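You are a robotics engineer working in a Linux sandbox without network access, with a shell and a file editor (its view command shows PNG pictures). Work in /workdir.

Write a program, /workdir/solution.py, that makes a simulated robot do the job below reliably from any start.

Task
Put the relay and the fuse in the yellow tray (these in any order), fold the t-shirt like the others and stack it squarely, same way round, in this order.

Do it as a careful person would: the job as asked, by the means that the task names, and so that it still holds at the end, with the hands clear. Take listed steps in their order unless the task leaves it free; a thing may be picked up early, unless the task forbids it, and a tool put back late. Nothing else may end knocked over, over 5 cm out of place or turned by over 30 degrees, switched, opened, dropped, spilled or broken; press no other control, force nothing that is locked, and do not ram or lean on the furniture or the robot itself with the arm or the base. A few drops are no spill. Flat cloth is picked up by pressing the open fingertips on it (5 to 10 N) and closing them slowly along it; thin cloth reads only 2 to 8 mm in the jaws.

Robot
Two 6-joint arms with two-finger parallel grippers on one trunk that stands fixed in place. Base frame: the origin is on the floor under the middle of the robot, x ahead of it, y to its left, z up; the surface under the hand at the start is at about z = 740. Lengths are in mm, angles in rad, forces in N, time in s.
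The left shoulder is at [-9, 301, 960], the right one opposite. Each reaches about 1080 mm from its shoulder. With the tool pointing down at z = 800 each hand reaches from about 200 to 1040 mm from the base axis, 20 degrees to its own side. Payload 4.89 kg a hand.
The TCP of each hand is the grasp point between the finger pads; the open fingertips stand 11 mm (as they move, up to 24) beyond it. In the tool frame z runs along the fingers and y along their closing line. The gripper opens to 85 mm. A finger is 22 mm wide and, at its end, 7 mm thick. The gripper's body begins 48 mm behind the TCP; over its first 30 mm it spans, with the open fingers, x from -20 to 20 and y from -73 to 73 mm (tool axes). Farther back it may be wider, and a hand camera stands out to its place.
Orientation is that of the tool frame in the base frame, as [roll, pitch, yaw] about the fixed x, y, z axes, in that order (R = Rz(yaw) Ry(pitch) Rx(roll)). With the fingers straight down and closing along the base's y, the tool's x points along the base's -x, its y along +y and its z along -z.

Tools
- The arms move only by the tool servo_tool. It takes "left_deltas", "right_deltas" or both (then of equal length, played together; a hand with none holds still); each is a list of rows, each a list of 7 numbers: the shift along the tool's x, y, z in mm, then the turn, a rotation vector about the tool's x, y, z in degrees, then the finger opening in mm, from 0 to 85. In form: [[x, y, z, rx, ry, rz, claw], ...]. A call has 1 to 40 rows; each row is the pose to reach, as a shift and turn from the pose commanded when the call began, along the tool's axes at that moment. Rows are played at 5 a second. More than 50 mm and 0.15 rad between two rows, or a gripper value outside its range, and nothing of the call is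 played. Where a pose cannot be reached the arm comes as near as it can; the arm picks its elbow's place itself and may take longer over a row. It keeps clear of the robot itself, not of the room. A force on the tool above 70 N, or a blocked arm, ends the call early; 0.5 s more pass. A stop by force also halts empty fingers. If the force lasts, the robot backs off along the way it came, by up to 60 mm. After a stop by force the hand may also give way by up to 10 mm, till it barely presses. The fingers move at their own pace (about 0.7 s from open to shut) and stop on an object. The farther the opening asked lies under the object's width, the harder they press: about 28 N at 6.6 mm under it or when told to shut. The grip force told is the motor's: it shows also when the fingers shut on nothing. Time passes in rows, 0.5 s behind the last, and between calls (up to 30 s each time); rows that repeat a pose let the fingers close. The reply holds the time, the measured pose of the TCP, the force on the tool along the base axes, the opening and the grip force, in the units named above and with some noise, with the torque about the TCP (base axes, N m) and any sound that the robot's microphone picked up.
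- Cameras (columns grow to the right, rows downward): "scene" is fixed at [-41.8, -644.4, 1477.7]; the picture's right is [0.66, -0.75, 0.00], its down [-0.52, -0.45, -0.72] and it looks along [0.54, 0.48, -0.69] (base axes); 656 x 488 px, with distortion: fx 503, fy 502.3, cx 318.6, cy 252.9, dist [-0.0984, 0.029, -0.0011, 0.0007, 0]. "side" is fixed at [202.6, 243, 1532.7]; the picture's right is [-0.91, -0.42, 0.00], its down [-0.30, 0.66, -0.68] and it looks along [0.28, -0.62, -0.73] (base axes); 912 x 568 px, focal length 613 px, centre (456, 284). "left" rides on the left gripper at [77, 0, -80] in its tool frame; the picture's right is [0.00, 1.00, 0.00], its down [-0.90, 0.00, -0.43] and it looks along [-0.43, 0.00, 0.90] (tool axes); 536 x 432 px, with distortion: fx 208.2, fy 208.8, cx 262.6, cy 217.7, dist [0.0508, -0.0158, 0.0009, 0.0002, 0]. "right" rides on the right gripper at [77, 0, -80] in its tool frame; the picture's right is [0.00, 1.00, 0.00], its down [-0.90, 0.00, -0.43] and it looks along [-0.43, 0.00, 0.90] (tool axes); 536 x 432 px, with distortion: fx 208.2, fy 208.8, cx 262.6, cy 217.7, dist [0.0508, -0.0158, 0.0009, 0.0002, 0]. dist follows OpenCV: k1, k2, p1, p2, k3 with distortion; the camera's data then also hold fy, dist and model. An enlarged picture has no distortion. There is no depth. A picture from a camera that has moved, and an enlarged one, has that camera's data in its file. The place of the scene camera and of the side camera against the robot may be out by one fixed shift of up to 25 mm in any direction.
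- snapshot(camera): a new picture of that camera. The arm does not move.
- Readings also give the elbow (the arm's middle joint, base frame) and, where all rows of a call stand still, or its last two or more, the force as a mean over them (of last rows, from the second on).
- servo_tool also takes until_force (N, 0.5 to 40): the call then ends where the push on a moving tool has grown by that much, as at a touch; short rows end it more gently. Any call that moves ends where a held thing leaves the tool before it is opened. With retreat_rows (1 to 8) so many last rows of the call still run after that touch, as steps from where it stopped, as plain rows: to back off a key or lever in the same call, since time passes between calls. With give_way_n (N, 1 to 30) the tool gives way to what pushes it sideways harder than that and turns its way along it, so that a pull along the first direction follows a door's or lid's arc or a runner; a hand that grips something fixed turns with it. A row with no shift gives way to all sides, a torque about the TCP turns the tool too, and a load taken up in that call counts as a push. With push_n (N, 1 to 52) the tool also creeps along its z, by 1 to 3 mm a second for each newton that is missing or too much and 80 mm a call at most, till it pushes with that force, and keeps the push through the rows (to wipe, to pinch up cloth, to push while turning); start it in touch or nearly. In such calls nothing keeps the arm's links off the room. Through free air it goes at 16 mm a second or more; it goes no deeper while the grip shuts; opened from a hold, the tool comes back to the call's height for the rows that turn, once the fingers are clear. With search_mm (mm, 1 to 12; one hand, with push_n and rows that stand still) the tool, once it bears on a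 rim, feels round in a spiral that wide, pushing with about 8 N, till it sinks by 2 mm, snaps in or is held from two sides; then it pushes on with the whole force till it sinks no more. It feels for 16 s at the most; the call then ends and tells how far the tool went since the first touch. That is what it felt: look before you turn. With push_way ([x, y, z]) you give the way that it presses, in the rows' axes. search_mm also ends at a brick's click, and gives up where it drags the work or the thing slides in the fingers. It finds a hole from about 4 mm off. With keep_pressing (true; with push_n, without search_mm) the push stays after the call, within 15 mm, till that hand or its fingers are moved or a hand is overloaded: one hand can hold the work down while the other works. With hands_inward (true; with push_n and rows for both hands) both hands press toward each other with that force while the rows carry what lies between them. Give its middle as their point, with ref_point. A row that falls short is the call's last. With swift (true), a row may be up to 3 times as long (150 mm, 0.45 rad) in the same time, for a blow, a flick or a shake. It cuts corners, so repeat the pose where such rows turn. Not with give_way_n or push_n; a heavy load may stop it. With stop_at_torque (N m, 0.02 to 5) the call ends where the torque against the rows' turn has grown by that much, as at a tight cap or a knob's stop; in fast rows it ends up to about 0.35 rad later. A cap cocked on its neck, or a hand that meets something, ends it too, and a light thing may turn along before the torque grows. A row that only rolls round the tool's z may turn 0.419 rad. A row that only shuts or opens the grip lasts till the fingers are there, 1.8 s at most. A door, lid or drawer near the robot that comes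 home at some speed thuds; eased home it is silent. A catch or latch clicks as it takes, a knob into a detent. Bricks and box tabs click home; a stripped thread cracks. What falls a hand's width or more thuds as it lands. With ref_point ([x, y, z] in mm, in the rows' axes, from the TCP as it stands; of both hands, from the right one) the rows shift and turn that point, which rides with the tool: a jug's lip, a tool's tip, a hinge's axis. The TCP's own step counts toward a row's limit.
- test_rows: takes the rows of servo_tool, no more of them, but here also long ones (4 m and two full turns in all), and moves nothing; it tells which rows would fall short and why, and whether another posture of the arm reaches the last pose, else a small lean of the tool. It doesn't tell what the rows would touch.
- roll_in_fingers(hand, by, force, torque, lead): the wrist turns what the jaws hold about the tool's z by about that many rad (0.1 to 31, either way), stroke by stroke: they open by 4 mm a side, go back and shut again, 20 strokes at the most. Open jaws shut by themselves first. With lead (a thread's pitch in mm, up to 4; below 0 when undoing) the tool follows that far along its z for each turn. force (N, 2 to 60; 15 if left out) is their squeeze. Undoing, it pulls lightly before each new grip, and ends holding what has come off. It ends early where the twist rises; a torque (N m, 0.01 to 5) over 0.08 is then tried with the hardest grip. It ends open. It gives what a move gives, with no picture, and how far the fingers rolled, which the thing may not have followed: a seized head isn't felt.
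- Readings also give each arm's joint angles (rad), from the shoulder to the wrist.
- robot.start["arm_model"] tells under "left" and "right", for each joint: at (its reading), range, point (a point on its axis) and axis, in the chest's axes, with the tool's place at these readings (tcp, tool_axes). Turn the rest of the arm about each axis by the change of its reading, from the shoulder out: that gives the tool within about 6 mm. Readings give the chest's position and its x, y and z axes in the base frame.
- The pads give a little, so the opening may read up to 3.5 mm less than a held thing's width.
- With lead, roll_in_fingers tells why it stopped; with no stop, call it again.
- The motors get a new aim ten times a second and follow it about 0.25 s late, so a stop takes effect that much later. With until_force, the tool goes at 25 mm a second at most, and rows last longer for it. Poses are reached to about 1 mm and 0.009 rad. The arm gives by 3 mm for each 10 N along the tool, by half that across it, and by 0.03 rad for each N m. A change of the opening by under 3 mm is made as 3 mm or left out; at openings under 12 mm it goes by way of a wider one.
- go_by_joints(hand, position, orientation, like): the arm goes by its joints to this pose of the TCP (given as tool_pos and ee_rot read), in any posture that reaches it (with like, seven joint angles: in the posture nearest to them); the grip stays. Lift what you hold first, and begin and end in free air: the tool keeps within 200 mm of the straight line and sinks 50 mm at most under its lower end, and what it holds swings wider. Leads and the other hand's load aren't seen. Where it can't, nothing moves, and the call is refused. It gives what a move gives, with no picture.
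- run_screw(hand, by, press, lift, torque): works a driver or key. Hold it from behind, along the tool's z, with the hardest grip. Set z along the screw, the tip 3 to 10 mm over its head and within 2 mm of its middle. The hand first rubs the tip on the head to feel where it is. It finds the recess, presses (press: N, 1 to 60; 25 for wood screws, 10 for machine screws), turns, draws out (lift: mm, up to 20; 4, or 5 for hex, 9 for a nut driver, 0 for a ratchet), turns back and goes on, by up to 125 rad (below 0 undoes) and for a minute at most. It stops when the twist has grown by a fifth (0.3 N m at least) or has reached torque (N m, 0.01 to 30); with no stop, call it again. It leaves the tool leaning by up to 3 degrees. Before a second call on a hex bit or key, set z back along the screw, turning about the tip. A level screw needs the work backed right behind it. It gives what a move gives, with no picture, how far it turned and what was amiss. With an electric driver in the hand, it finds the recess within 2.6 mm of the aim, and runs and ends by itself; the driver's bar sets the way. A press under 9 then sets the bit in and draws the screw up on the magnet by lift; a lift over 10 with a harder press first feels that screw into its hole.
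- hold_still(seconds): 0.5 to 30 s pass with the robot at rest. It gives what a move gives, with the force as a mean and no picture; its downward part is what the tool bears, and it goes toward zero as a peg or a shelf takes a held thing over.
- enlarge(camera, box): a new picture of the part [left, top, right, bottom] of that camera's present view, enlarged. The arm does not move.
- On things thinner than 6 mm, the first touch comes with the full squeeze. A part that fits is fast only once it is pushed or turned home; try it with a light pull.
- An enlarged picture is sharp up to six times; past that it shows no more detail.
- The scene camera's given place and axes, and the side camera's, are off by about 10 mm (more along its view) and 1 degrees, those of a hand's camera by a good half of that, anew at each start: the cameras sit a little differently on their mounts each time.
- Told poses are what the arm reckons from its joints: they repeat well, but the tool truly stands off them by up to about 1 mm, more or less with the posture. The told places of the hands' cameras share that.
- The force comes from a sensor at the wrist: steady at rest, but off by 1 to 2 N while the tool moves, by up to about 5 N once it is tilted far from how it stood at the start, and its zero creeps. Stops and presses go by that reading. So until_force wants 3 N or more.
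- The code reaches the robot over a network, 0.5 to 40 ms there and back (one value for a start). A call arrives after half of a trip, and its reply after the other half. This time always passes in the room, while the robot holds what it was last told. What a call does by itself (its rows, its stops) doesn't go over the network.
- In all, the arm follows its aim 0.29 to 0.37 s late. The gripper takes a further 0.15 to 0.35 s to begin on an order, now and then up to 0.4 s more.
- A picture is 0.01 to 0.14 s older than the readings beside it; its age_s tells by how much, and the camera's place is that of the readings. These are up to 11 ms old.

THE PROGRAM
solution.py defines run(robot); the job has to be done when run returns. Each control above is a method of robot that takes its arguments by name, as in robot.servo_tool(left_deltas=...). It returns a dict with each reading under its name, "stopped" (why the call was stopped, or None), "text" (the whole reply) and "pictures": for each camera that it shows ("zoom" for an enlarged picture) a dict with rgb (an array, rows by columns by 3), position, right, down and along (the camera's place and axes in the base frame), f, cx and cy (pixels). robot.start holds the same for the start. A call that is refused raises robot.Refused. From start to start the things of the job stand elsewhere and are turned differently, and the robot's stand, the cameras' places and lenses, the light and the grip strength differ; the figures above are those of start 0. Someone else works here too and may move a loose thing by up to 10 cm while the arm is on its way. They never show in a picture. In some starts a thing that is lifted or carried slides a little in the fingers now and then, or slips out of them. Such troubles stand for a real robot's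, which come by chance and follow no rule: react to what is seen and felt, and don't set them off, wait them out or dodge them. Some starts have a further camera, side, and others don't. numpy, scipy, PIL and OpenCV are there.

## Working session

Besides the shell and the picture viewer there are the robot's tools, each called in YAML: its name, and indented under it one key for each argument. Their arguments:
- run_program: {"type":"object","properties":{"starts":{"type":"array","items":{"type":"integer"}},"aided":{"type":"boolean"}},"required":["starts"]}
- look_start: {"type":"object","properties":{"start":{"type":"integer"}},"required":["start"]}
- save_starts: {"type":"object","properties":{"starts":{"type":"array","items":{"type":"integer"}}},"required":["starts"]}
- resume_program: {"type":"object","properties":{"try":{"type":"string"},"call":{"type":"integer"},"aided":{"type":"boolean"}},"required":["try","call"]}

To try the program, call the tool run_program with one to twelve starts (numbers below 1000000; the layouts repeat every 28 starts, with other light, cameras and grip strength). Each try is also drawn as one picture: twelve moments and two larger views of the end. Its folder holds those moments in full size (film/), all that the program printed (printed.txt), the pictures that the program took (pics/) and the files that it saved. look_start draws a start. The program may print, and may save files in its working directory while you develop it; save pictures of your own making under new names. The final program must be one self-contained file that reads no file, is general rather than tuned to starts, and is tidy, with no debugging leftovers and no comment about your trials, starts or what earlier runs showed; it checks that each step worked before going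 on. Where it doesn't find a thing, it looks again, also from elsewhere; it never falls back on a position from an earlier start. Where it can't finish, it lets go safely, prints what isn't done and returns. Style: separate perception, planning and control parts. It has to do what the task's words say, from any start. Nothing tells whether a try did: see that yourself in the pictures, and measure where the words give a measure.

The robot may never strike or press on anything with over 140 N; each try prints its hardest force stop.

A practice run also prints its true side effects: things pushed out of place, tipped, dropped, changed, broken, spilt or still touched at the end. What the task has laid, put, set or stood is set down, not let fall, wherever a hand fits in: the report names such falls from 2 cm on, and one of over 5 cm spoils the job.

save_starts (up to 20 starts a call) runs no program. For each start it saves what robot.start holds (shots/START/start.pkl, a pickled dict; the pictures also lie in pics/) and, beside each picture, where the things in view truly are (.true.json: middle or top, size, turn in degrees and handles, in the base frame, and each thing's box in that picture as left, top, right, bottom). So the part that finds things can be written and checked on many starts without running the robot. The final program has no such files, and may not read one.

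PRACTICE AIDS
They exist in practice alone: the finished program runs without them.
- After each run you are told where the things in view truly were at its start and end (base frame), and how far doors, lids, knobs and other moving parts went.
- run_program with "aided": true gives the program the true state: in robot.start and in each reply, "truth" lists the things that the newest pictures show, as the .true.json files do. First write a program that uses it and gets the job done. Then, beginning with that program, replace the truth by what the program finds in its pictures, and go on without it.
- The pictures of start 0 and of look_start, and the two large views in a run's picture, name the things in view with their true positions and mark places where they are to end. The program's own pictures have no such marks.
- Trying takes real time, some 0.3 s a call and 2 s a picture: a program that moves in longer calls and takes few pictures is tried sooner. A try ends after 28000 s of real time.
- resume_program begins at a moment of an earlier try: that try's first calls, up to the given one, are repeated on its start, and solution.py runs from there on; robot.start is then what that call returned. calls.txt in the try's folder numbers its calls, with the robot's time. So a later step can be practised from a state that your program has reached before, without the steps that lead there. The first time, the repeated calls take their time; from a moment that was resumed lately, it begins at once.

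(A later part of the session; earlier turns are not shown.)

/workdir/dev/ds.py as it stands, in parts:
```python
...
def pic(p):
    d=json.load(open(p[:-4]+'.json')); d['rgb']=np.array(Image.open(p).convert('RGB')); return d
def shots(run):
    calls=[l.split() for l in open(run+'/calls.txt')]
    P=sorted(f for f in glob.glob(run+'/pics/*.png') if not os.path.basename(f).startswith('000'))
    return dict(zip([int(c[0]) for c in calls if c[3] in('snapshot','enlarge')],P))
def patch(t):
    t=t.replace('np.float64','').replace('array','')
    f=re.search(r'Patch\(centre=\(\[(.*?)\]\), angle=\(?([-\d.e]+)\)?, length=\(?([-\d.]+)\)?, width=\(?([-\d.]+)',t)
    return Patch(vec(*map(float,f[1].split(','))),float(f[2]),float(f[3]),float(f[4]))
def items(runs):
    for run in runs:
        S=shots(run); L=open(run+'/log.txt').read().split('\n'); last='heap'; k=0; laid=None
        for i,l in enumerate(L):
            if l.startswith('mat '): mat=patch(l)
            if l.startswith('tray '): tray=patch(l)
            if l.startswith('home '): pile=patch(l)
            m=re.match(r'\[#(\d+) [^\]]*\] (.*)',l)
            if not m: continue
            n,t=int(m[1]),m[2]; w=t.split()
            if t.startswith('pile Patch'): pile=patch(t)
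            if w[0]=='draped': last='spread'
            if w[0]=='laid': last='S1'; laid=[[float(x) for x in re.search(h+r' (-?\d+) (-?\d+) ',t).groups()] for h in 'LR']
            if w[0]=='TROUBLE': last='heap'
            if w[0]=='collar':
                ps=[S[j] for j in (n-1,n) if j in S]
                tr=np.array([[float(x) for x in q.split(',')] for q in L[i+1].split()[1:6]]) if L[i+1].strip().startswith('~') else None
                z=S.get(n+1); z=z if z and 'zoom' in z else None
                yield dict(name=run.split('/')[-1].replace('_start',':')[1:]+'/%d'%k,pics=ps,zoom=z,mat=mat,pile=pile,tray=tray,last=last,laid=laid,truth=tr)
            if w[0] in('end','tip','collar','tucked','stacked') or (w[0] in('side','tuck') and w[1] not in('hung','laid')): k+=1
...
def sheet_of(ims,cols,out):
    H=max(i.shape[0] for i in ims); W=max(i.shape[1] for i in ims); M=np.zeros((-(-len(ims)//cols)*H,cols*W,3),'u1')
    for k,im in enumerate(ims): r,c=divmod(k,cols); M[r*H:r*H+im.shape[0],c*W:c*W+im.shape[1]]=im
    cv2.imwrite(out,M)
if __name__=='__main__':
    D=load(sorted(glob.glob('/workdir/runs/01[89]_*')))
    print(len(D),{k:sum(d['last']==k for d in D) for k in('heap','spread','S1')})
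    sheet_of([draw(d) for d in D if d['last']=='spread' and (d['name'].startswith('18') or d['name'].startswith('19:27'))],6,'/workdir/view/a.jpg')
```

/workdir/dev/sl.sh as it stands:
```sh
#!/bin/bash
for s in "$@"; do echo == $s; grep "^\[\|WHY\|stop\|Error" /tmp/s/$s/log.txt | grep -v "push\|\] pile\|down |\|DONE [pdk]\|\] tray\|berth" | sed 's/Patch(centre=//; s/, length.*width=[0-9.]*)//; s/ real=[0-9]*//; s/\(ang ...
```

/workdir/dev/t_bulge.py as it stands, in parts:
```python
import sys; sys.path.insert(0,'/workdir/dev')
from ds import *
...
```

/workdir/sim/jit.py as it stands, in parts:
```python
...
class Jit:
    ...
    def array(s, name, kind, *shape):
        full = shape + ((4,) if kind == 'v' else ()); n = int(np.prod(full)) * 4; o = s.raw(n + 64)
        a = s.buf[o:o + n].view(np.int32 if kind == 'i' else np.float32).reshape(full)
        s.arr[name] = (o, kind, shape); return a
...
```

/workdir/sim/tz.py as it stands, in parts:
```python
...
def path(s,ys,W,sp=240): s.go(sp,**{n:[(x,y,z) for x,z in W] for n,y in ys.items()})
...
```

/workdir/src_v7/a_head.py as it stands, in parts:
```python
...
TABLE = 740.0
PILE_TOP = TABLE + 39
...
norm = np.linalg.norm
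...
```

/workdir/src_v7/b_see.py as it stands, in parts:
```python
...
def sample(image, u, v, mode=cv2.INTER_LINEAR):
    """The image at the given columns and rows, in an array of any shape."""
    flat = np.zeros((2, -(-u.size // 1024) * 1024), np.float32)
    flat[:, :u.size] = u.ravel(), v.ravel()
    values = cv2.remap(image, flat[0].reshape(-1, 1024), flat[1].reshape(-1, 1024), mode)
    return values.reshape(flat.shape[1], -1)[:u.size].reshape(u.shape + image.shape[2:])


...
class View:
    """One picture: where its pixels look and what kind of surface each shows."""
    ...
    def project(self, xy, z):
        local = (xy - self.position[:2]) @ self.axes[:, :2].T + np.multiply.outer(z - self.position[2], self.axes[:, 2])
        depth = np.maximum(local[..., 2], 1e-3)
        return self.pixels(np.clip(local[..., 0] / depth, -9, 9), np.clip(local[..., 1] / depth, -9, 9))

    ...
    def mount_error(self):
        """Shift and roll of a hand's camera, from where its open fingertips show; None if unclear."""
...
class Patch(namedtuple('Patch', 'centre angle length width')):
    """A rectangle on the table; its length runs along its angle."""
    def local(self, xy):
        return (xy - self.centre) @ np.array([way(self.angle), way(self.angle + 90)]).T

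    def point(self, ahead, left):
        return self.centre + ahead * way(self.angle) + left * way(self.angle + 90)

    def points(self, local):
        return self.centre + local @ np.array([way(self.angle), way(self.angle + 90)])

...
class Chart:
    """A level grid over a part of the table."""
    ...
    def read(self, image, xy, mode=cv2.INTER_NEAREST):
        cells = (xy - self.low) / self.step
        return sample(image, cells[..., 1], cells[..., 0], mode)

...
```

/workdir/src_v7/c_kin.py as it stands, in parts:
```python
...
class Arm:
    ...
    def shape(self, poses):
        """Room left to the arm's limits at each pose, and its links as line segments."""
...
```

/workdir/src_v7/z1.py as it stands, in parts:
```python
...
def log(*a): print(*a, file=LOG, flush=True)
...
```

```bash
cd /workdir; cat dev/ds.py | head -40; cat > dev/trio.py <<'EOF'
import sys; sys.path.insert(0,'/workdir/dev')
from ds import *
ims=[]
def view(p):
    e=View(pic(p)).mount_error(); return View(pic(p),np.zeros(4) if e is None else e)
def draw(vs,F,lo,hi,z,st):
    loc=Chart(lo,hi,st).xy; xy=F.points(loc)
    out=None
    for v in vs:
        u,w=v.project(xy,z); im=sample(v.rgb,u,w); d=norm(xy-v.position[:2],axis=-1)+1e4*((u<0)|(w<0)|(u>v.rgb.shape[1])|(w>v.rgb.shape[0]*.93))
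        if out is None: out,dd=im,d
        else: m=d<dd; out[m]=im[m]; dd=np.minimum(d,dd)
    sh=np.log(out[...,0]+out[...,1]+10).astype('f4'); hp=cv2.GaussianBlur(sh,(0,0),.8)-cv2.GaussianBlur(sh,(0,0),8)
    out=out*np.exp(np.clip(hp,-.15,.15)*2.5)[...,None]
    return np.clip(out*.85,0,255).astype('u1')[...,::-1].copy()
for run in sys.argv[1:]:
    run='/workdir/runs/'+run; S=shots(run); L=open(run+'/log.txt').read().split('\n'); rows=[]
    for i,l in enumerate(L):
        m=re.match(r'\[#(\d+) [^\]]*\] (.*)',l)
        if not m: continue
        n,t=int(m[1]),m[2]; st=2.4
        if t.startswith('collar'): C=patch(t); cn=n
        if t.startswith('tuck '):
            fl=draw([view(S[cn-1]),view(S[cn])],C,(-30,-400),(720,400),TABLE+5,st)
            for b in(-238,-140,0,140,238): cv2.line(fl,(int((b+400)/st),0),(int((b+400)/st),12),(0,255,0))
        if t.startswith('tucked'):
            F=patch(t); tk=draw([view(S[n])],F,(-30,-400),(720,400),TABLE+8,st)[:200]
            for b in(-238,-140,0,140,238): cv2.line(tk,(int((b+400)/st),0),(int((b+400)/st),12),(0,255,0))
        if t.startswith('shut'):
            sh=[np.array([float(x) for x in q]) for q in re.findall(r'[LR] (-?\d+) (-?\d+)',t)]
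        if t.startswith('pile P'): P=patch(t)
        if t.startswith('stacked'):
            for q in sh:
                a,b=F.local(q); cv2.circle(tk,(int((b+400)/st),int((a+30)/st)),3,(255,0,0),-1)
            z=[p for k,p in S.items() if n-3<=k<=n and 'zoom' in p][-1]
            pk=draw([View(pic(z))],Patch(P.point(186,0),P.angle+180,0,0),(-30,-400),(720,400),PILE_TOP+14,st)[:200]
            im=np.vstack([fl,tk,pk]); cv2.putText(im,'%s #%d'%(run.split('start')[1],n),(3,28),0,.5,(0,0,0),2); ims.append(im)
sheet_of(ims,5,'/workdir/view/a.jpg')
EOF
python3 dev/trio.py 021_start100 021_start101 021_start102 021_start103 021_start104
```

```text
import sys,re,glob,os,pickle,json
import numpy as np, cv2
from PIL import Image
exec(''.join(open('/workdir/src/'+f).read() for f in ('a_head.py','b_see.py','b2_cloth.py')))
def pic(p):
    d=json.load(open(p[:-4]+'.json')); d['rgb']=np.array(Image.open(p).convert('RGB')); return d
def shots(run):
    calls=[l.split() for l in open(run+'/calls.txt')]
    P=sorted(f for f in glob.glob(run+'/pics/*.png') if not os.path.basename(f).startswith('000'))
    return dict(zip([int(c[0]) for c in calls if c[3] in('snapshot','enlarge')],P))
def patch(t):
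    t=t.replace('np.float64','').replace('array','')
    f=re.search(r'Patch\(centre=\(\[(.*?)\]\), angle=\(?([-\d.e]+)\)?, length=\(?([-\d.]+)\)?, width=\(?([-\d.]+)',t)
    return Patch(vec(*map(float,f[1].split(','))),float(f[2]),float(f[3]),float(f[4]))
def items(runs):
    for run in runs:
        S=shots(run); L=open(run+'/log.txt').read().split('\n'); last='heap'; k=0; laid=None
        for i,l in enumerate(L):
            if l.startswith('mat '): mat=patch(l)
            if l.startswith('tray '): tray=patch(l)
            if l.startswith('home '): pile=patch(l)
            m=re.match(r'\[#(\d+) [^\]]*\] (.*)',l)
            if not m: continue
            n,t=int(m[1]),m[2]; w=t.split()
            if t.startswith('pile Patch'): pile=patch(t)
            if w[0]=='draped': last='spread'
            if w[0]=='laid': last='S1'; laid=[[float(x) for x in re.search(h+r' (-?\d+) (-?\d+) ',t).groups()] for h in 'LR']
            if w[0]=='TROUBLE': last='heap'
            if w[0]=='collar':
                ps=[S[j] for j in (n-1,n) if j in S]
                tr=np.array([[float(x) for x in q.split(',')] for q in L[i+1].split()[1:6]]) if L[i+1].strip().startswith('~') else None
                z=S.get(n+1); z=z if z and 'zoom' in z else None
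                yield dict(name=run.split('/')[-1].replace('_start',':')[1:]+'/%d'%k,pics=ps,zoom=z,mat=mat,pile=pile,tray=tray,last=last,laid=laid,truth=tr)
            if w[0] in('end','tip','collar','tucked','stacked') or (w[0] in('side','tuck') and w[1] not in('hung','laid')): k+=1
def load(runs):
    out=[]
    for it in items(runs):
        if len(it['pics'])<2: continue
        vs=[]
        for p in it['pics']:
```

View /workdir/view/a.jpg

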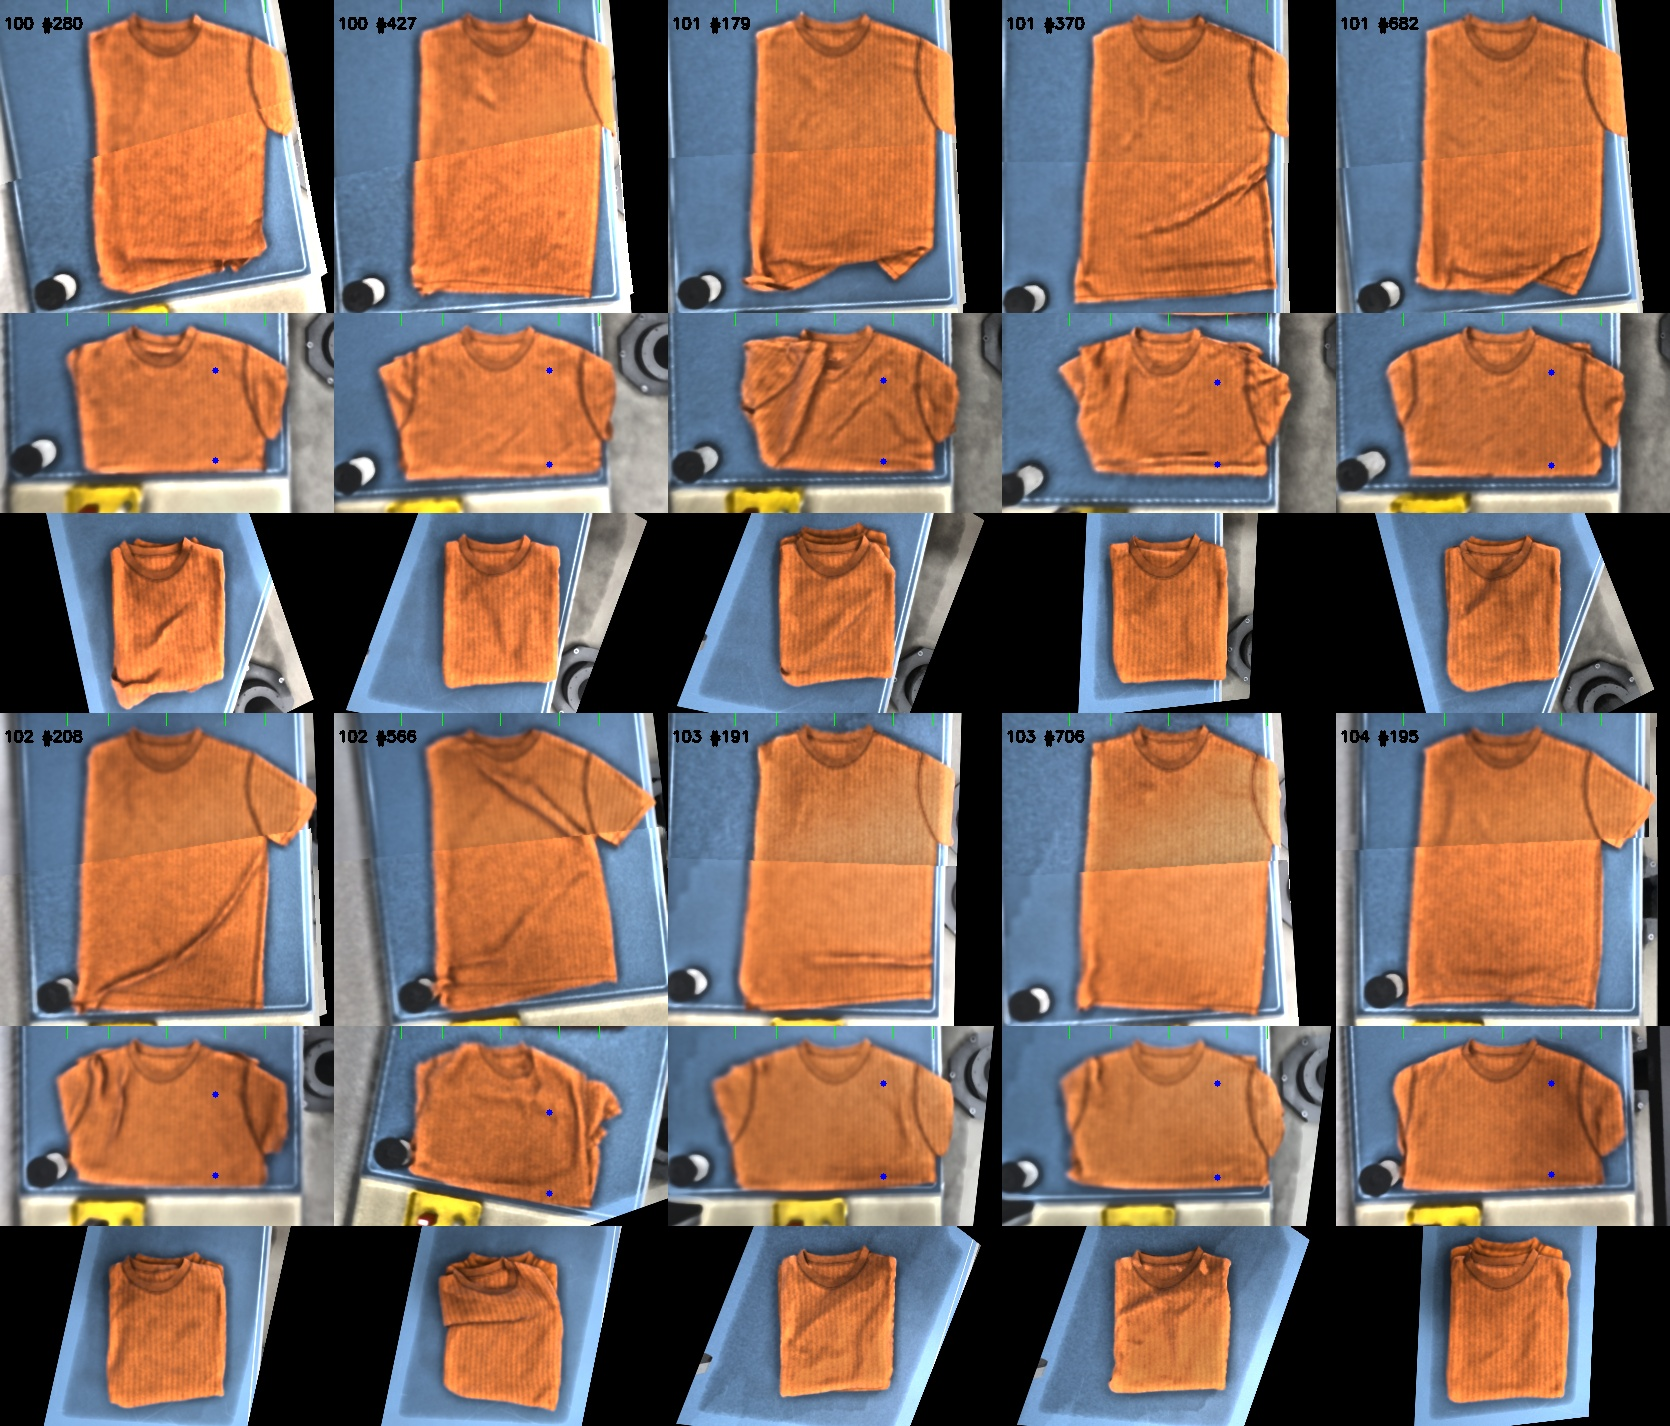

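```bash
cd /workdir; python3 dev/trio.py 021_start105 021_start106 021_start107 021_start108 021_start111; cp view/a.jpg view/b.jpg;  python3 dev/trio.py 021_start109 021_start110 020_start20 020_start7 020_start0 020_start4
```

```text
(no output)
```

View /workdir/view/b.jpg

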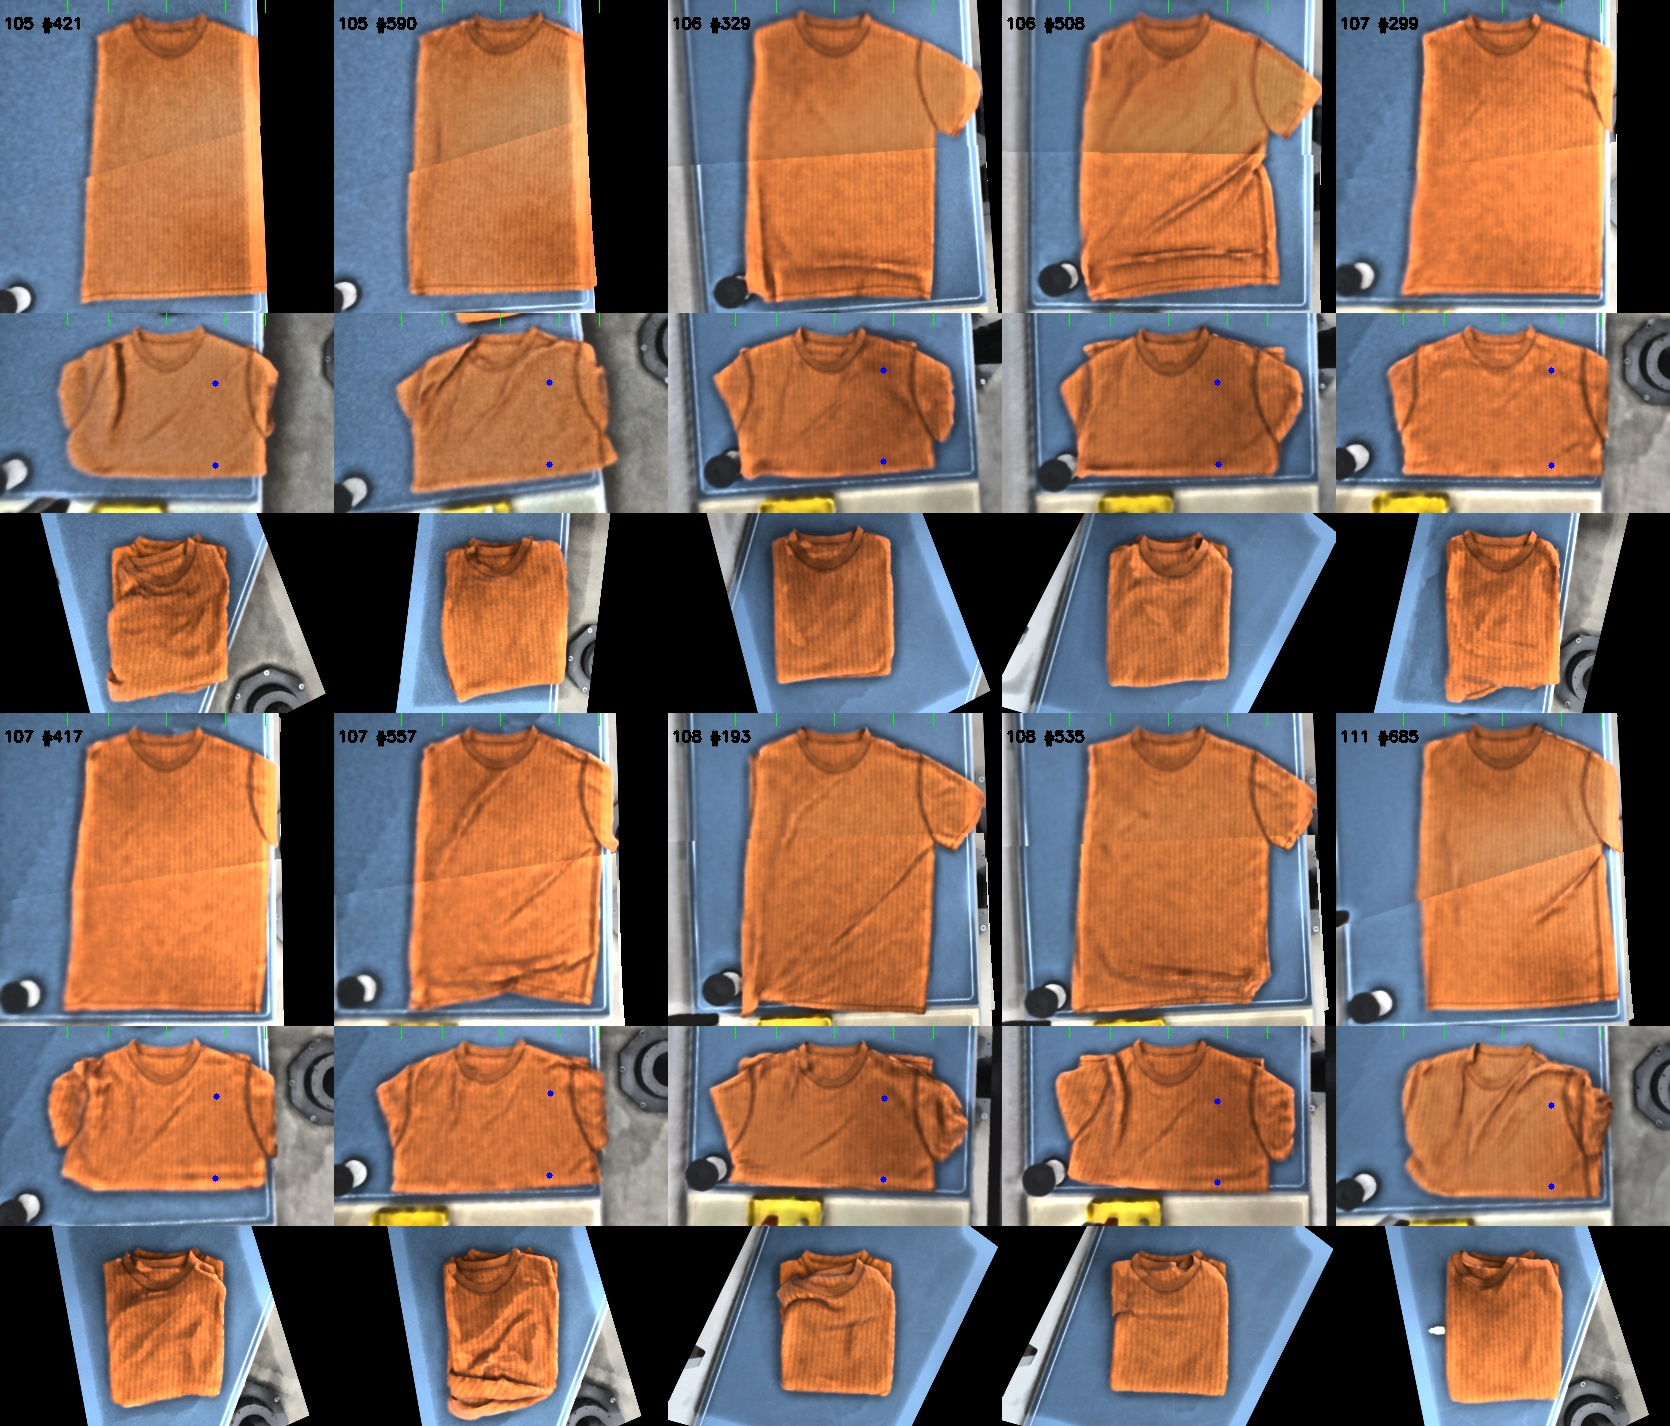

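View /workdir/view/a.jpg

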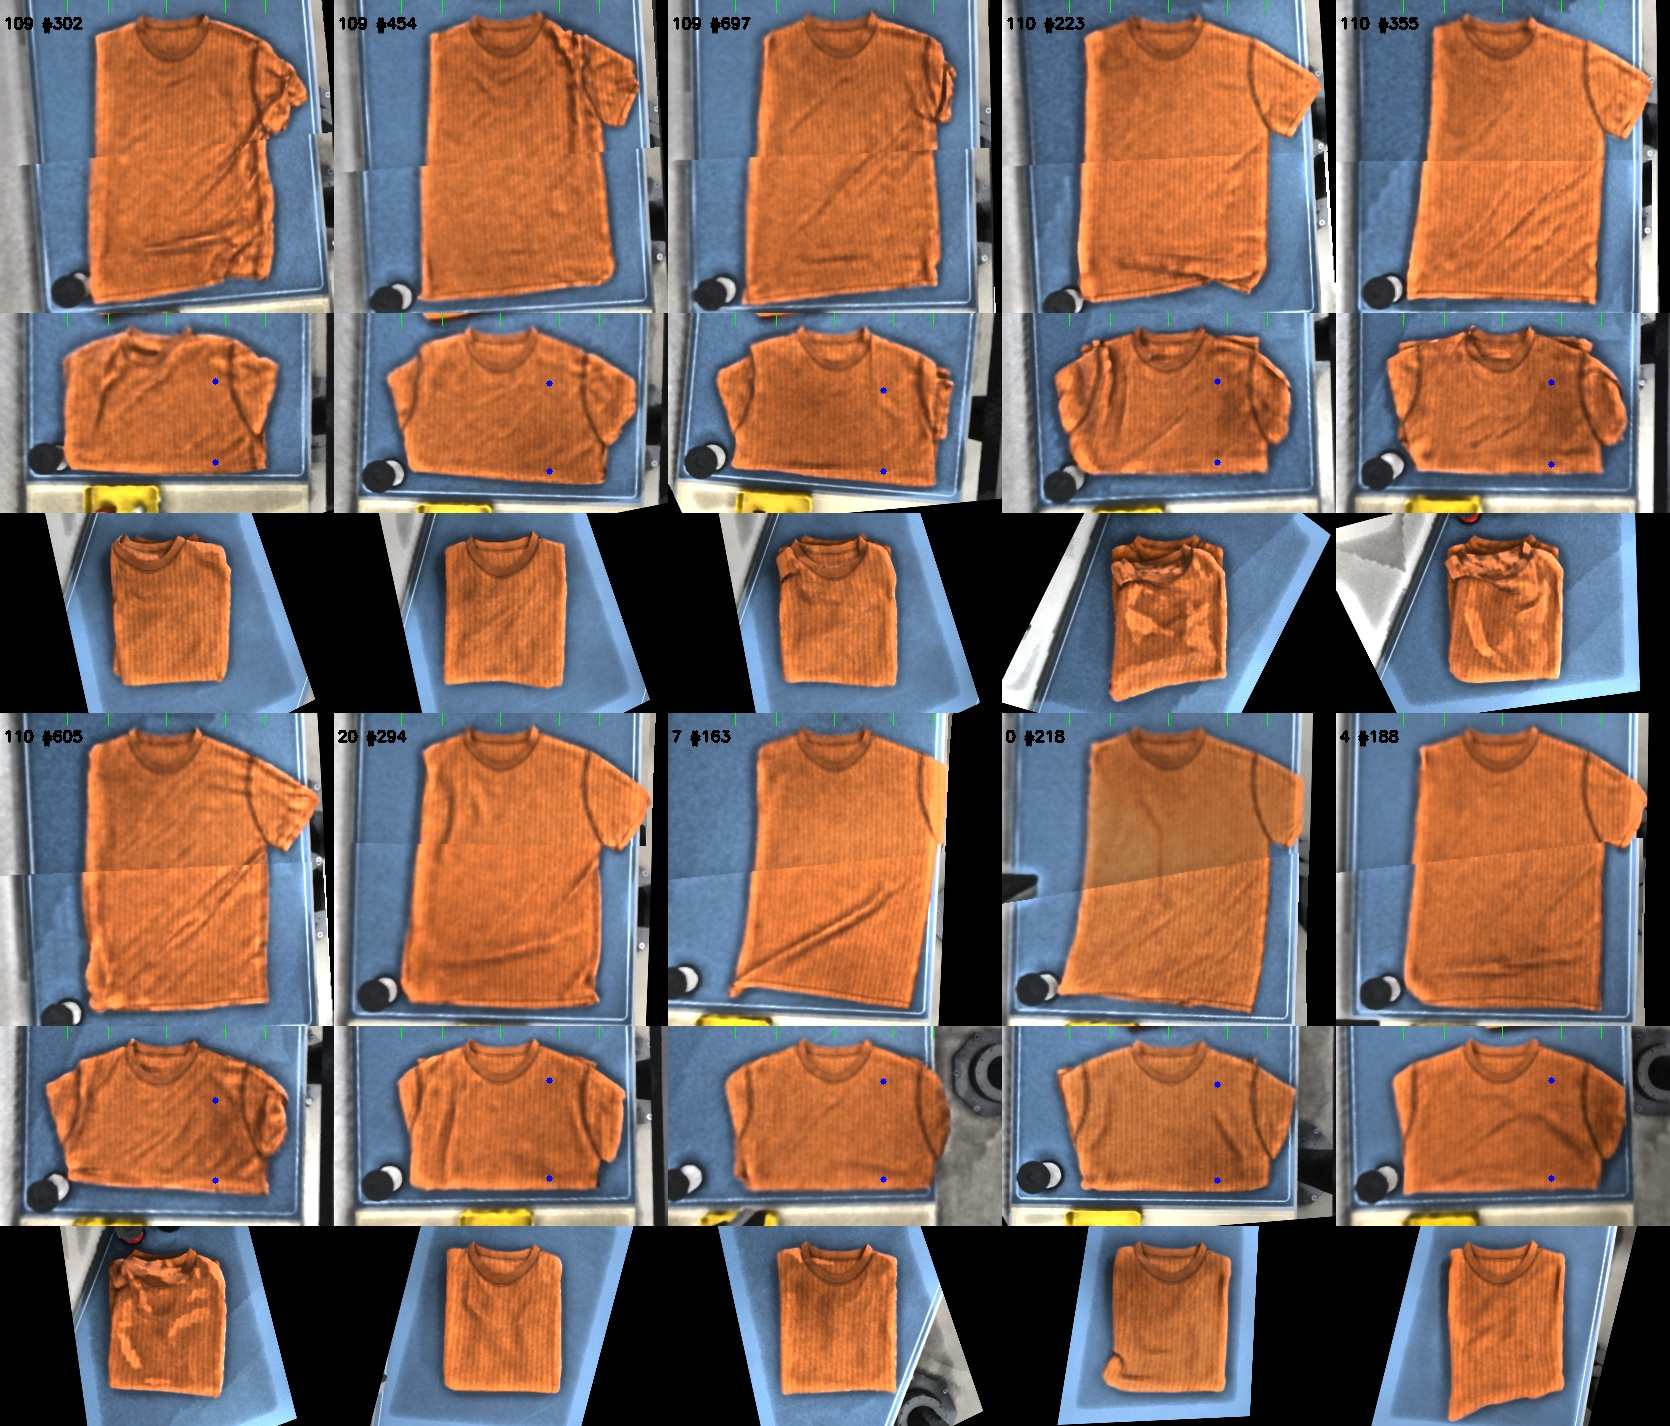

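```bash
cd /workdir; for s in $(seq 100 111); do echo "== $s"; grep -h -A8 '\] tuck [0-9-]' runs/021_start$s/log.txt | grep 'hung2\|tucked' | sed 's/Patch.*width=0)//; s/real=[0-9]*//' | cut -c1-170 | paste - - | cut -c1-230; done
```

```text
== 100
[#243 t=357.0 ] hung2 0.0 332 361 | L 829 -86 1107 -0 24 -11 F-3,1,0 g3.4 R 477 -91 1110 -0 0 0 F3,-0,-0 g4.6	[#248 t=369.7 ] tucked 0.67  [349.5 352.5 354. ] crease 0.004 |
[#390 t=625.1 ] hung2 0.0 400 437 | L 861 -100 1104 -0 32 -15 F-2,1,-1 g2.3 R 436 -112 1109 -0 0 -0 F4,-0,-1 g3.4	[#395 t=638.7 ] tucked 0.66  [357.  361.5 361.5] crease 0.033 |
== 101
[#146 t=211.0 ] hung2 0.0 322 352 | L 836 -58 1108 -0 23 -10 F-2,2,0 g3.2 R 493 -64 1108 -0 0 -0 F2,0,-0 g3.6	[#151 t=223.4 ] tucked 0.69  [348.  352.5 342. ] crease 0.164 |
[#329 t=531.5 ] hung2 0.0 318 356 | L 833 -100 1107 0 26 -12 F-1,2,0 g3.2 R 487 -105 1111 -0 1 0 F3,-0,-1 g4.0	[#334 t=544.4 ] tucked 0.60  [357.  358.5 349.5] crease 0.116 |
[#646 t=1068.8 ] hung2 0.0 392 421 | L 910 -56 1104 -0 40 -15 F-0,2,0 g5.2 R 504 -68 1110 -0 0 -0 F2,0,-1 g4.0	[#651 t=1077.3 ] tucked 0.66  [360.  360.  358.5] crease 0.016 |
== 102
[#171 t=248.5 ] hung2 0.0 366 393 | L 796 -96 1109 -0 20 -10 F-3,1,0 g4.0 R 411 -102 1111 -0 1 -0 F3,0,-1 g4.0	[#176 t=261.9 ] tucked 0.64  [355.5 352.5 351. ] crease 0.044 |
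[#533 t=850.2 ] hung2 0.0 358 408 | L 836 -85 1107 0 25 -12 F-4,2,1 g4.7 R 438 -90 1110 0 0 0 F3,0,-0 g4.3	[#538 t=863.9 ] tucked 0.48  [378. 369. 351.] crease 0.051 |
== 103
[#150 t=215.8 ] hung2 0.0 394 427 | L 853 15 1106 0 19 -6 F-2,0,-1 g3.3 R 433 8 1110 -0 0 -0 F3,-0,-1 g5.3	[#155 t=226.4 ] tucked 0.61  [352.5 363.  364.5] crease 0.010 |
[#327 t=510.1 ] hung2 0.0 355 385 | L 821 4 1110 -0 16 -3 F-2,0,-0 g3.3 R 443 2 1109 0 0 -0 F3,-1,-1 g4.0	[#332 t=521.9 ] tucked 0.64  [361.5 361.5 354. ] crease 0.021 |
[#545 t=853.7 ] hung2 0.0 374 403 | L 819 -8 1106 -0 16 -3 F-1,1,-1 g2.6 R 422 -12 1108 -0 0 -1 F3,-1,-1 g3.3	[#550 t=865.6 ] tucked 0.61  [355.5 366.  366. ] crease 0.006 |
[#671 t=1044.8 ] hung2 0.0 366 399 | L 820 -4 1110 0 16 -3 F-3,-1,0 g4.0 R 428 -6 1109 -0 0 -0 F4,-0,0 g5.6	[#676 t=1056.9 ] tucked 0.58  [352.5 358.5 354. ] crease 0.028 |
== 104
[#154 t=216.9 ] hung2 0.0 409 441 | L 737 -96 1110 -0 10 -5 F-2,0,0 g2.9 R 300 -100 1110 0 1 -0 F2,-0,-1 g4.3	[#159 t=229.6 ] tucked 0.66  [355.5 360.  361.5] crease 0.001 |
== 105
[#231 t=340.7 ] hung2 0.0 379 409 | L 903 -114 1100 -0 45 -21 F-6,1,-0 g3.6 R 511 -123 1110 0 0 -0 F4,0,-1 g3.6	[#380 t=582.8 ] hung2 0.0 334 365 | L 860 -128 1102 -4 36 -18 F-4,1,0 g3.6 R 509 -142 1103 -0 -0 -0 F3,-0,-0 g4.4
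[#385 t=595.7 ] tucked 0.57  [360.  358.5 354. ] crease 0.105 |	[#544 t=885.1 ] hung2 0.0 379 419 | L 910 -110 1100 0 46 -21 F-5,2,-1 g3.2 R 508 -121 1109 0 0 -0 F3,-1,-1 g3.6
[#549 t=898.0 ] tucked 0.45  [372.  370.5 361.5] crease 0.045 |	
== 106
[#291 t=438.1 ] hung2 0.0 370 404 | L 363 -70 1111 -0 0 -0 F3,0,-0 g4.0 R 764 -72 1109 -0 8 -0 F-3,0,1 g3.1	[#296 t=446.6 ] tucked 0.63  [351.  360.  358.5] crease 0.017 |
[#466 t=735.0 ] hung2 0.0 391 441 | L 371 -63 1110 0 0 0 F3,0,-1 g4.3 R 804 -63 1108 180 21 0 F-3,0,1 g4.8	[#471 t=744.0 ] tucked 0.55  [358.5 360.  358.5] crease 0.039 |
== 107
[#262 t=405.3 ] hung2 0.0 403 442 | L 846 -100 1106 -0 30 -15 F-4,-2,0 g3.6 R 416 -108 1109 -0 -0 -0 F4,0,-0 g3.6	[#267 t=419.0 ] tucked 0.64  [360. 360. 357.] crease 0.014 |
[#380 t=634.9 ] hung2 0.0 354 374 | L 789 -166 1105 -0 26 -15 F-3,-1,0 g3.6 R 425 -172 1111 -0 1 0 F4,0,-1 g4.0	[#385 t=647.5 ] tucked 0.63  [360. 360. 360.] crease 0.079 |
[#519 t=895.0 ] hung2 0.0 402 452 | L 861 -92 1106 -0 31 -14 F-3,-1,0 g4.0 R 421 -97 1110 -0 0 0 F4,0,-1 g3.6	[#524 t=907.8 ] tucked 0.58  [354.  358.5 361.5] crease 0.044 |
== 108
[#152 t=224.3 ] hung2 0.0 407 458 | L 299 -91 1110 -0 0 0 F3,-0,-1 g5.0 R 754 -94 1110 0 5 9 F-3,-0,-1 g4.3	[#157 t=232.3 ] tucked 0.57  [360.  355.5 357. ] crease 0.040 |
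[#493 t=796.7 ] hung2 0.0 370 406 | L 300 -90 1109 -0 0 0 F3,0,-0 g4.7 R 703 -91 1110 0 8 -0 F-4,0,-1 g4.0	[#498 t=804.7 ] tucked 0.64  [367.5 364.5 354. ] crease 0.108 |
== 109
[#264 t=388.7 ] hung2 0.0 376 426 | L 740 -194 1108 -0 22 -14 F-2,0,0 g2.9 R 322 -200 1110 -0 0 0 F2,-0,0 g4.1	[#269 t=401.6 ] tucked 0.62  [352.5 355.5 349.5] crease 0.084 |
[#417 t=662.4 ] hung2 0.0 386 436 | L 309 -214 1108 -180 -17 -12 F3,1,-2 g4.8 R 738 -219 1110 0 0 0 F-3,0,1 g4.1	[#422 t=671.3 ] tucked 0.58  [375.  366.  352.5] crease 0.050 |
[#656 t=1061.7 ] hung2 0.0 391 441 | L 300 -208 1110 -180 -5 -9 F2,1,-0 g3.1 R 735 -212 1110 0 10 0 F-3,-0,0 g3.6	[#661 t=1070.7 ] tucked 0.57  [373.5 363.  348. ] crease 0.061 |
== 110
[#186 t=267.2 ] hung2 0.0 371 411 | L 717 -48 1109 -0 1 -0 F-3,0,-1 g4.0 R 307 -52 1109 -0 -0 0 F2,-0,0 g3.6	[#191 t=280.1 ] tucked 0.63  [351.  355.5 352.5] crease 0.055 |
[#313 t=494.5 ] hung2 0.0 388 425 | L 298 -35 1108 0 1 0 F3,0,-1 g4.4 R 723 -32 1109 0 -0 -0 F-4,-1,0 g4.4	[#318 t=503.1 ] tucked 0.58  [352.5 354.  351. ] crease 0.050 |
[#576 t=948.4 ] hung2 0.0 397 447 | L 305 -51 1110 0 0 0 F3,0,-0 g3.2 R 752 -51 1110 0 0 0 F-4,0,-0 g2.4	[#581 t=957.0 ] tucked 0.61  [367.5 355.5 351. ] crease 0.102 |
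== 111
[#273 t=406.8 ] hung2 0.0 329 384 | L 848 -156 1102 -4 36 -19 F-2,-0,0 g0.0 R 478 -163 1110 -1 -0 -1 F-0,-0,-1 g4.4	[#645 t=971.4 ] hung2 0.0 329 370 | L 839 -155 1104 -4 34 -19 F-5,-0,-1 g3.6 R 482 -165 1111 -0 0 -0 F3,0,-1 g4.4
[#650 t=984.2 ] tucked 0.48  [379.5 378.  375. ] crease 0.107 |	
```

```bash
cd /workdir; cat src/z1.py; sed -n 1,400p src/e_ctl.py
```

```text
import time, json, traceback
LOG = open('log.txt', 'a')
def log(*a): print(*a, file=LOG, flush=True)
np.set_printoptions(precision=1, suppress=True, linewidth=200)
V = {}; D = dict(t0=time.time(), k=0, T=None, cap=99000)
class Abort(BaseException): pass
class Spy:
    def __init__(s, r): s.r = r; s.start = r.start; s.Refused = r.Refused; s.n = 0; s.take(r.start)
    def take(s, o):
        for t in o.get('truth') or []:
            if t['name'] == 'orange t-shirt' and 'own_corners' in t: D['T'] = t
        P = sorted([t for t in o.get('truth') or [] if t['name'].startswith('folded')], key=lambda t: -t['centre'][2])
        if P: D['P'] = [(t['centre'][:2], wrap(t['yaw'] + 90)) for t in P]
    def __getattr__(s, k):
        def f(**a):
            if time.time() - D['t0'] > D['cap']: raise Abort()
            o = getattr(s.r, k)(**a); s.n += 1; s.take(o)
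            if o.get('stopped'): log('   stop', s.n, o['stopped'][:150])
            if 'out of reach' in o.get('text', ''): log('   short', s.n, [l for l in o['text'].split(chr(10)) if 'reach' in l])
            return o
        return f
def overlay(sheet, views, level, lines, marks):
    ims = [sample(v.rgb, *v.project(sheet.xy, level)) for v in views]; im = ims[0]
    if len(views) > 1:
        k0, k1 = (v.kinds(sheet.xy, level) for v in views)
        use = ((sheet.xy[..., 1] < (views[0].position[1] + views[1].position[1]) / 2) & (k1 != 0)) | (k0 == 0); im[use] = ims[1][use]
    sc = 2; im = cv2.resize(np.clip(im * .88, 0, 255).astype('u1')[::-1, ::-1, ::-1].copy(), None, fx=sc, fy=sc); H, W = sheet.mask.shape
    px = lambda p: np.round((np.c_[W - 1 - (p[:, 1] - sheet.low[1]) / sheet.step, H - 1 - (p[:, 0] - sheet.low[0]) / sheet.step] + .5) * sc - .5).astype('i4')
    for pts, col in lines: cv2.polylines(im, [px(np.array(pts))], False, col, 1, cv2.LINE_AA)
    for m in marks: cv2.circle(im, tuple(int(x) for x in px(np.array([m]))[0]), 4, (0, 255, 0), 1, cv2.LINE_AA)
    if D['T']:
        for i, c in enumerate(D['T']['own_corners'] + [D['T']['neck']]): cv2.putText(im, '0123n'[i], tuple(int(x) for x in px(np.array([c[:2]]))[0] + (-4, 4)), 0, .4, (0, 0, 0), 1)
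    return im
def note(text, *cams, sheet=None, marks=(), frame=None, box=None, views=None, level=TABLE + 5, trace=False, pile=False, face=None):
    hands = D['hands']; o = hands.reading
    for c in cams:
        if c in hands.robot.start['pictures'] and not D.get('standin'): hands.robot.snapshot(camera=c)
    log(f"[#{hands.robot.n} t={o['clock']:.1f} real={time.time() - D['t0']:.0f}] {text} |".replace('np.float64', '').replace('array', ''), *[f"{h[0].upper()} {' '.join('%.0f' % x for x in hands.pose[h][:6])} F{','.join('%.0f' % x for x in o[h + '_contact_force'])} g{o[h + '_finger_gap']}" for h in HANDS if hands.pose[h][GAP] < 80])
    if D['T'] and (cams or sheet): log('      ~', *[','.join('%.0f' % x for x in c) for c in D['T']['own_corners'] + [D['T']['neck']]], 'top', round(D['T']['top_z']))
    if pile and 'P' in D: log('      pile truth', D['P'])
    if face is not None and D['T']:
        c = np.array(D['T']['own_corners'])[:, :2]; log('   truth face', ((c[3] - c[2]) @ across(-way(face.angle)) > 0) != bool(D.get('standin')))
    if trace: log(traceback.format_exc()[-900:])
    if sheet is not None:
        lines = [(sheet.outline(sheet.mask), (90, 40, 0))]
        if frame is not None and frame.length == 0: lines.append(([frame.point(*p) for p in np.vstack([SLEEVE, neckline(22), SLEEVE[::-1] * (1, -1)])], (255, 255, 255)))
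        elif frame is not None: lines += [([frame.point(0, b), frame.point(660, b)], (255, 255, 255)) for b in (143, -143)]
        if box is not None: lines.append((np.vstack([box.corners()] * 2), (255, 255, 255)))
        im = overlay(sheet, views or sheet.views, level, lines, marks); cv2.putText(im, f'#{hands.robot.n} {text[:40]}', (4, 14), 0, .5, (0, 0, 0), 1); cv2.imwrite(f"n{D['k']:02d}.jpg", im); D['k'] += 1
_init = Sheet.__init__
def _init2(s, views, *a): s.views = views; _init(s, views, *a)
Sheet.__init__ = _init2
_shut, _press, _move = Handling.shut, Handling.press, Hands.move
def shut2(s, *a, **k): note('down'); _shut(s, *a, **k); note('shut')
def move2(s, *legs, **k):
    try: _move(s, *legs, **k)
    except Trouble as t:
        if 'no room' in str(t):
            start = dict(s.pose)
            for leg in legs:
                g = leg[0] if isinstance(leg, tuple) else leg; d = densify(s.arms, {h: [start[h]] + list(g.get(h, [])) for h in HANDS}, 30.); start.update({h: p[-1] for h, p in d.items()})
                sh = {h: s.arms[h].shape(d[h]) for h in HANDS}; ld = link_distance(sh['left'][1], sh['right'][1])
                log('WHY', [(h, sh[h][0].min().round(), d[h][sh[h][0].argmin()].round().tolist(), 'low', ((sh[h][1][:, 2:7, :, 2].min(2) - Arm.RADII[2:7]).min() - TABLE).round(), 'wall', wall_room(sh[h][1], s.wall).min().round()) for h in HANDS], ld.min().round(), [d[h][ld.argmin()].round().tolist() for h in HANDS])
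        raise
Handling.shut, Hands.move = shut2, move2
_hinit, _explore, _pinit, _run = Hands.__init__, Bench.explore, Pile.__init__, run
def hinit(s, r): D['hands'] = s; _hinit(s, r)
def explore(b): _explore(b); log('mat', b.mat, '\ntray', b.tray, '\npile', b.pile)
def pinit(s, b): _pinit(s, b); log('home', s.home)
Hands.__init__, Bench.explore, Pile.__init__ = hinit, explore, pinit
def run(robot):
    D['standin'] = 'WORLD' in globals()
    try: _run(Spy(robot)); note('END', 'scene')
    except Abort: log('ABORT')
    except Exception: log(traceback.format_exc())
def flat(robot, once=True):
    for t in WORLD.things.values(): t['p'][:2] = WORLD.tray[:2]
    Parts.stow_all = Parts.confirm = lambda s: None; clear = Pile.clear_lane; flat0 = Shirt.lies_flat; n = [0]; att = Shirt.attempt; k = [0]
    def clear2(s, y, room):
        clear(s, y, room)
        if n[0]: return True
        lane = Shirt(s.bench, s).lane; WORLD.c.flat((lane.near + 235, lane.middle(385, 380) + 330), -90, True); WORLD.c.set(WORLD.c.x + [0, 0, 12]); WORLD.quiet = 0; s.hands.wait(1); return True
    def flat2(*a): n[0] += 1; flat0(*a); return True
    def stop(s, *a): Shirt.TIME = 0; raise Trouble('stop')
    def att2(s):
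        k[0] += 1
        if k[0] == (1 if once else 2): s.time_left = lambda: 1000 if s.busy else 0
        s.busy = True
        try: att(s)
        finally: s.busy = False
    Pile.clear_lane = clear2; Shirt.attempt = att2
    globals().update(neckline_strength=lambda *a: 1., creased=lambda *a: 0.); Shirt.lies_flat = flat2
    if once: Shirt.shake_out = stop
    else: Shirt.spread = stop
    run(robot)
def back(robot):
    def bad(s): raise Trouble('forced')
    Shirt.inspect = bad; flat(robot, False)
def heap(robot):
    Shirt.TIME = 330; run(robot)


# ======================================================================================
# Control: hands and eyes
# ======================================================================================
class Hands:
    """Moves both hands and keeps track of where they were told to be."""

    def __init__(self, robot):
        self.robot, self.reading = robot, robot.start
        self.arms = {h: Arm(h, robot.start) for h in HANDS}
        self.pose = {h: self.measured(h, min(85.0, robot.start[h + '_finger_gap'])) for h in HANDS}
        self.mounts, self.wall = {h: [] for h in HANDS}, np.inf
        self.first_views = [self.view_of(h, robot.start['pictures'][h]) for h in HANDS]

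    def measured(self, hand, gap):
        axes = Rotation.from_euler('xyz', self.reading[hand + '_ee_rot']).as_matrix()
        return self.arms[hand].pose_of(vec(*self.reading[hand + '_tool_pos']), axes, gap)

    def gap(self, hand):
        return self.reading[hand + '_finger_gap']

    def force(self, hand):
        return vec(*self.reading[hand + '_contact_force'])

    def play(self, rows, **options):
        """Plays poses at five a second. Returns why the robot stopped early, or None."""
        count = len(next(iter(rows.values())))
        for first in range(0, count, 40):
            arguments, swift = dict(options), False
            for hand, poses in rows.items():
                poses = np.vstack([self.pose[hand], poses[first:first + 40]])
                axes = tool_axes(poses)
                turns = Rotation.from_matrix(axes[0].T @ axes)
                swift |= norm(np.diff(poses[:, :3], axis=0), axis=1).max() > 49
                swift |= (turns[:-1].inv() * turns[1:]).magnitude().max() > 0.147
                arguments[hand + '_deltas'] = np.c_[(poses[1:, :3] - poses[0, :3]) @ axes[0],
                                                    turns[1:].as_rotvec(degrees=True), poses[1:, GAP]].tolist()
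            if swift:
                arguments['swift'] = True
            try:
                self.reading = self.robot.servo_tool(**arguments)
            except self.robot.Refused as refusal:
                return str(refusal)
            why = self.reading['stopped'] or ('out of reach' if 'out of reach' in self.reading['text'] else None)
            for hand, poses in rows.items():
                goal = poses[first:first + 40][-1]
                gap = goal[GAP] if not why or self.pose[hand][GAP] == goal[GAP] else np.clip(self.gap(hand), 0, 85)
                seen = self.measured(hand, gap)
                self.pose[hand] = seen if why or norm(seen[:3] - goal[:3]) > 15 else goal.copy()
            if why:
                return why
        return None

    def run(self, *stages):
        """Plays stages of rows as one move; a hand that a stage leaves out holds still in it."""
        last = dict(self.pose)
        rows = {h: [] for stage in stages for h in stage}
        for stage in stages:
            count = len(next(iter(stage.values())))
            for hand in rows:
                rows[hand] += list(stage.get(hand, [last[hand]] * count))
                last[hand] = rows[hand][-1]
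        why = self.play({h: np.array(r) for h, r in rows.items()})
        if why:
            raise Trouble('a move was cut short: %s' % why)

    def room(self, goals, start=None):
        start = start or self.pose
        dense = densify(self.arms, {h: [start[h]] + list(goals.get(h, [])) for h in HANDS}, 30.0)
        return spare_room(self.arms, {h: p[1:] if len(p) > 1 else p for h, p in dense.items()}, self.wall)

    def move(self, *legs, speed=650.0):
        """Moves through waypoints. A leg is a dict of them by hand, or such a dict and its own speed."""
        start, stages = dict(self.pose), []
        for leg in legs:
            goals, pace = leg if isinstance(leg, tuple) else (leg, speed)
            if self.room(goals, start) < -12:
                raise Trouble('the arms have no room for a move')
            stages.append(timed(densify(self.arms, {h: [start[h]] + list(w) for h, w in goals.items()}), pace))
            start.update({h: rows[-1] for h, rows in stages[-1].items()})
        self.run(*stages)

    def grip(self, hands, gap):
        self.run({h: [shifted(self.pose[h], 0.1 * k, gap) for k in range(1, 7)] for h in hands})

    def touch_down(self, hand, depth, force):
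        """Lowers a hand slowly till it bears on something. Tells whether it did."""
        rows = [shifted(self.pose[hand], -dz) for dz in np.arange(2.5, depth + 1, 2.5)]
        return self.play({hand: np.array(rows)}, until_force=force) is not None

    def wait(self, seconds):
        self.reading = self.robot.hold_still(seconds=seconds)

    def view_of(self, hand, picture):
        if len(self.mounts[hand]) < 5 and self.gap(hand) > 84.5 and 'dist' in picture:
            error = View(picture).mount_error()
            self.mounts[hand] += [] if error is None else [error]
        return View(picture, np.median(self.mounts[hand] or [np.zeros(4)], 0))

    def look(self, hand):
        return self.view_of(hand, self.robot.snapshot(camera=hand)['pictures'][hand])

    def look_closely(self, hand, view, corners, z):
        """An enlarged picture of the part of a hand's present view that holds these points."""
        u, v = view.project(corners, z)
        rows, columns = view.kind.shape
        box = np.clip([u.min(), v.min(), u.max(), v.max()], 0, [columns, rows] * 2).astype(int)
        if min(box[2:] - box[:2]) < 20:
            return view
        return self.view_of(hand, self.robot.enlarge(camera=hand, box=box.tolist())['pictures']['zoom'])
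```

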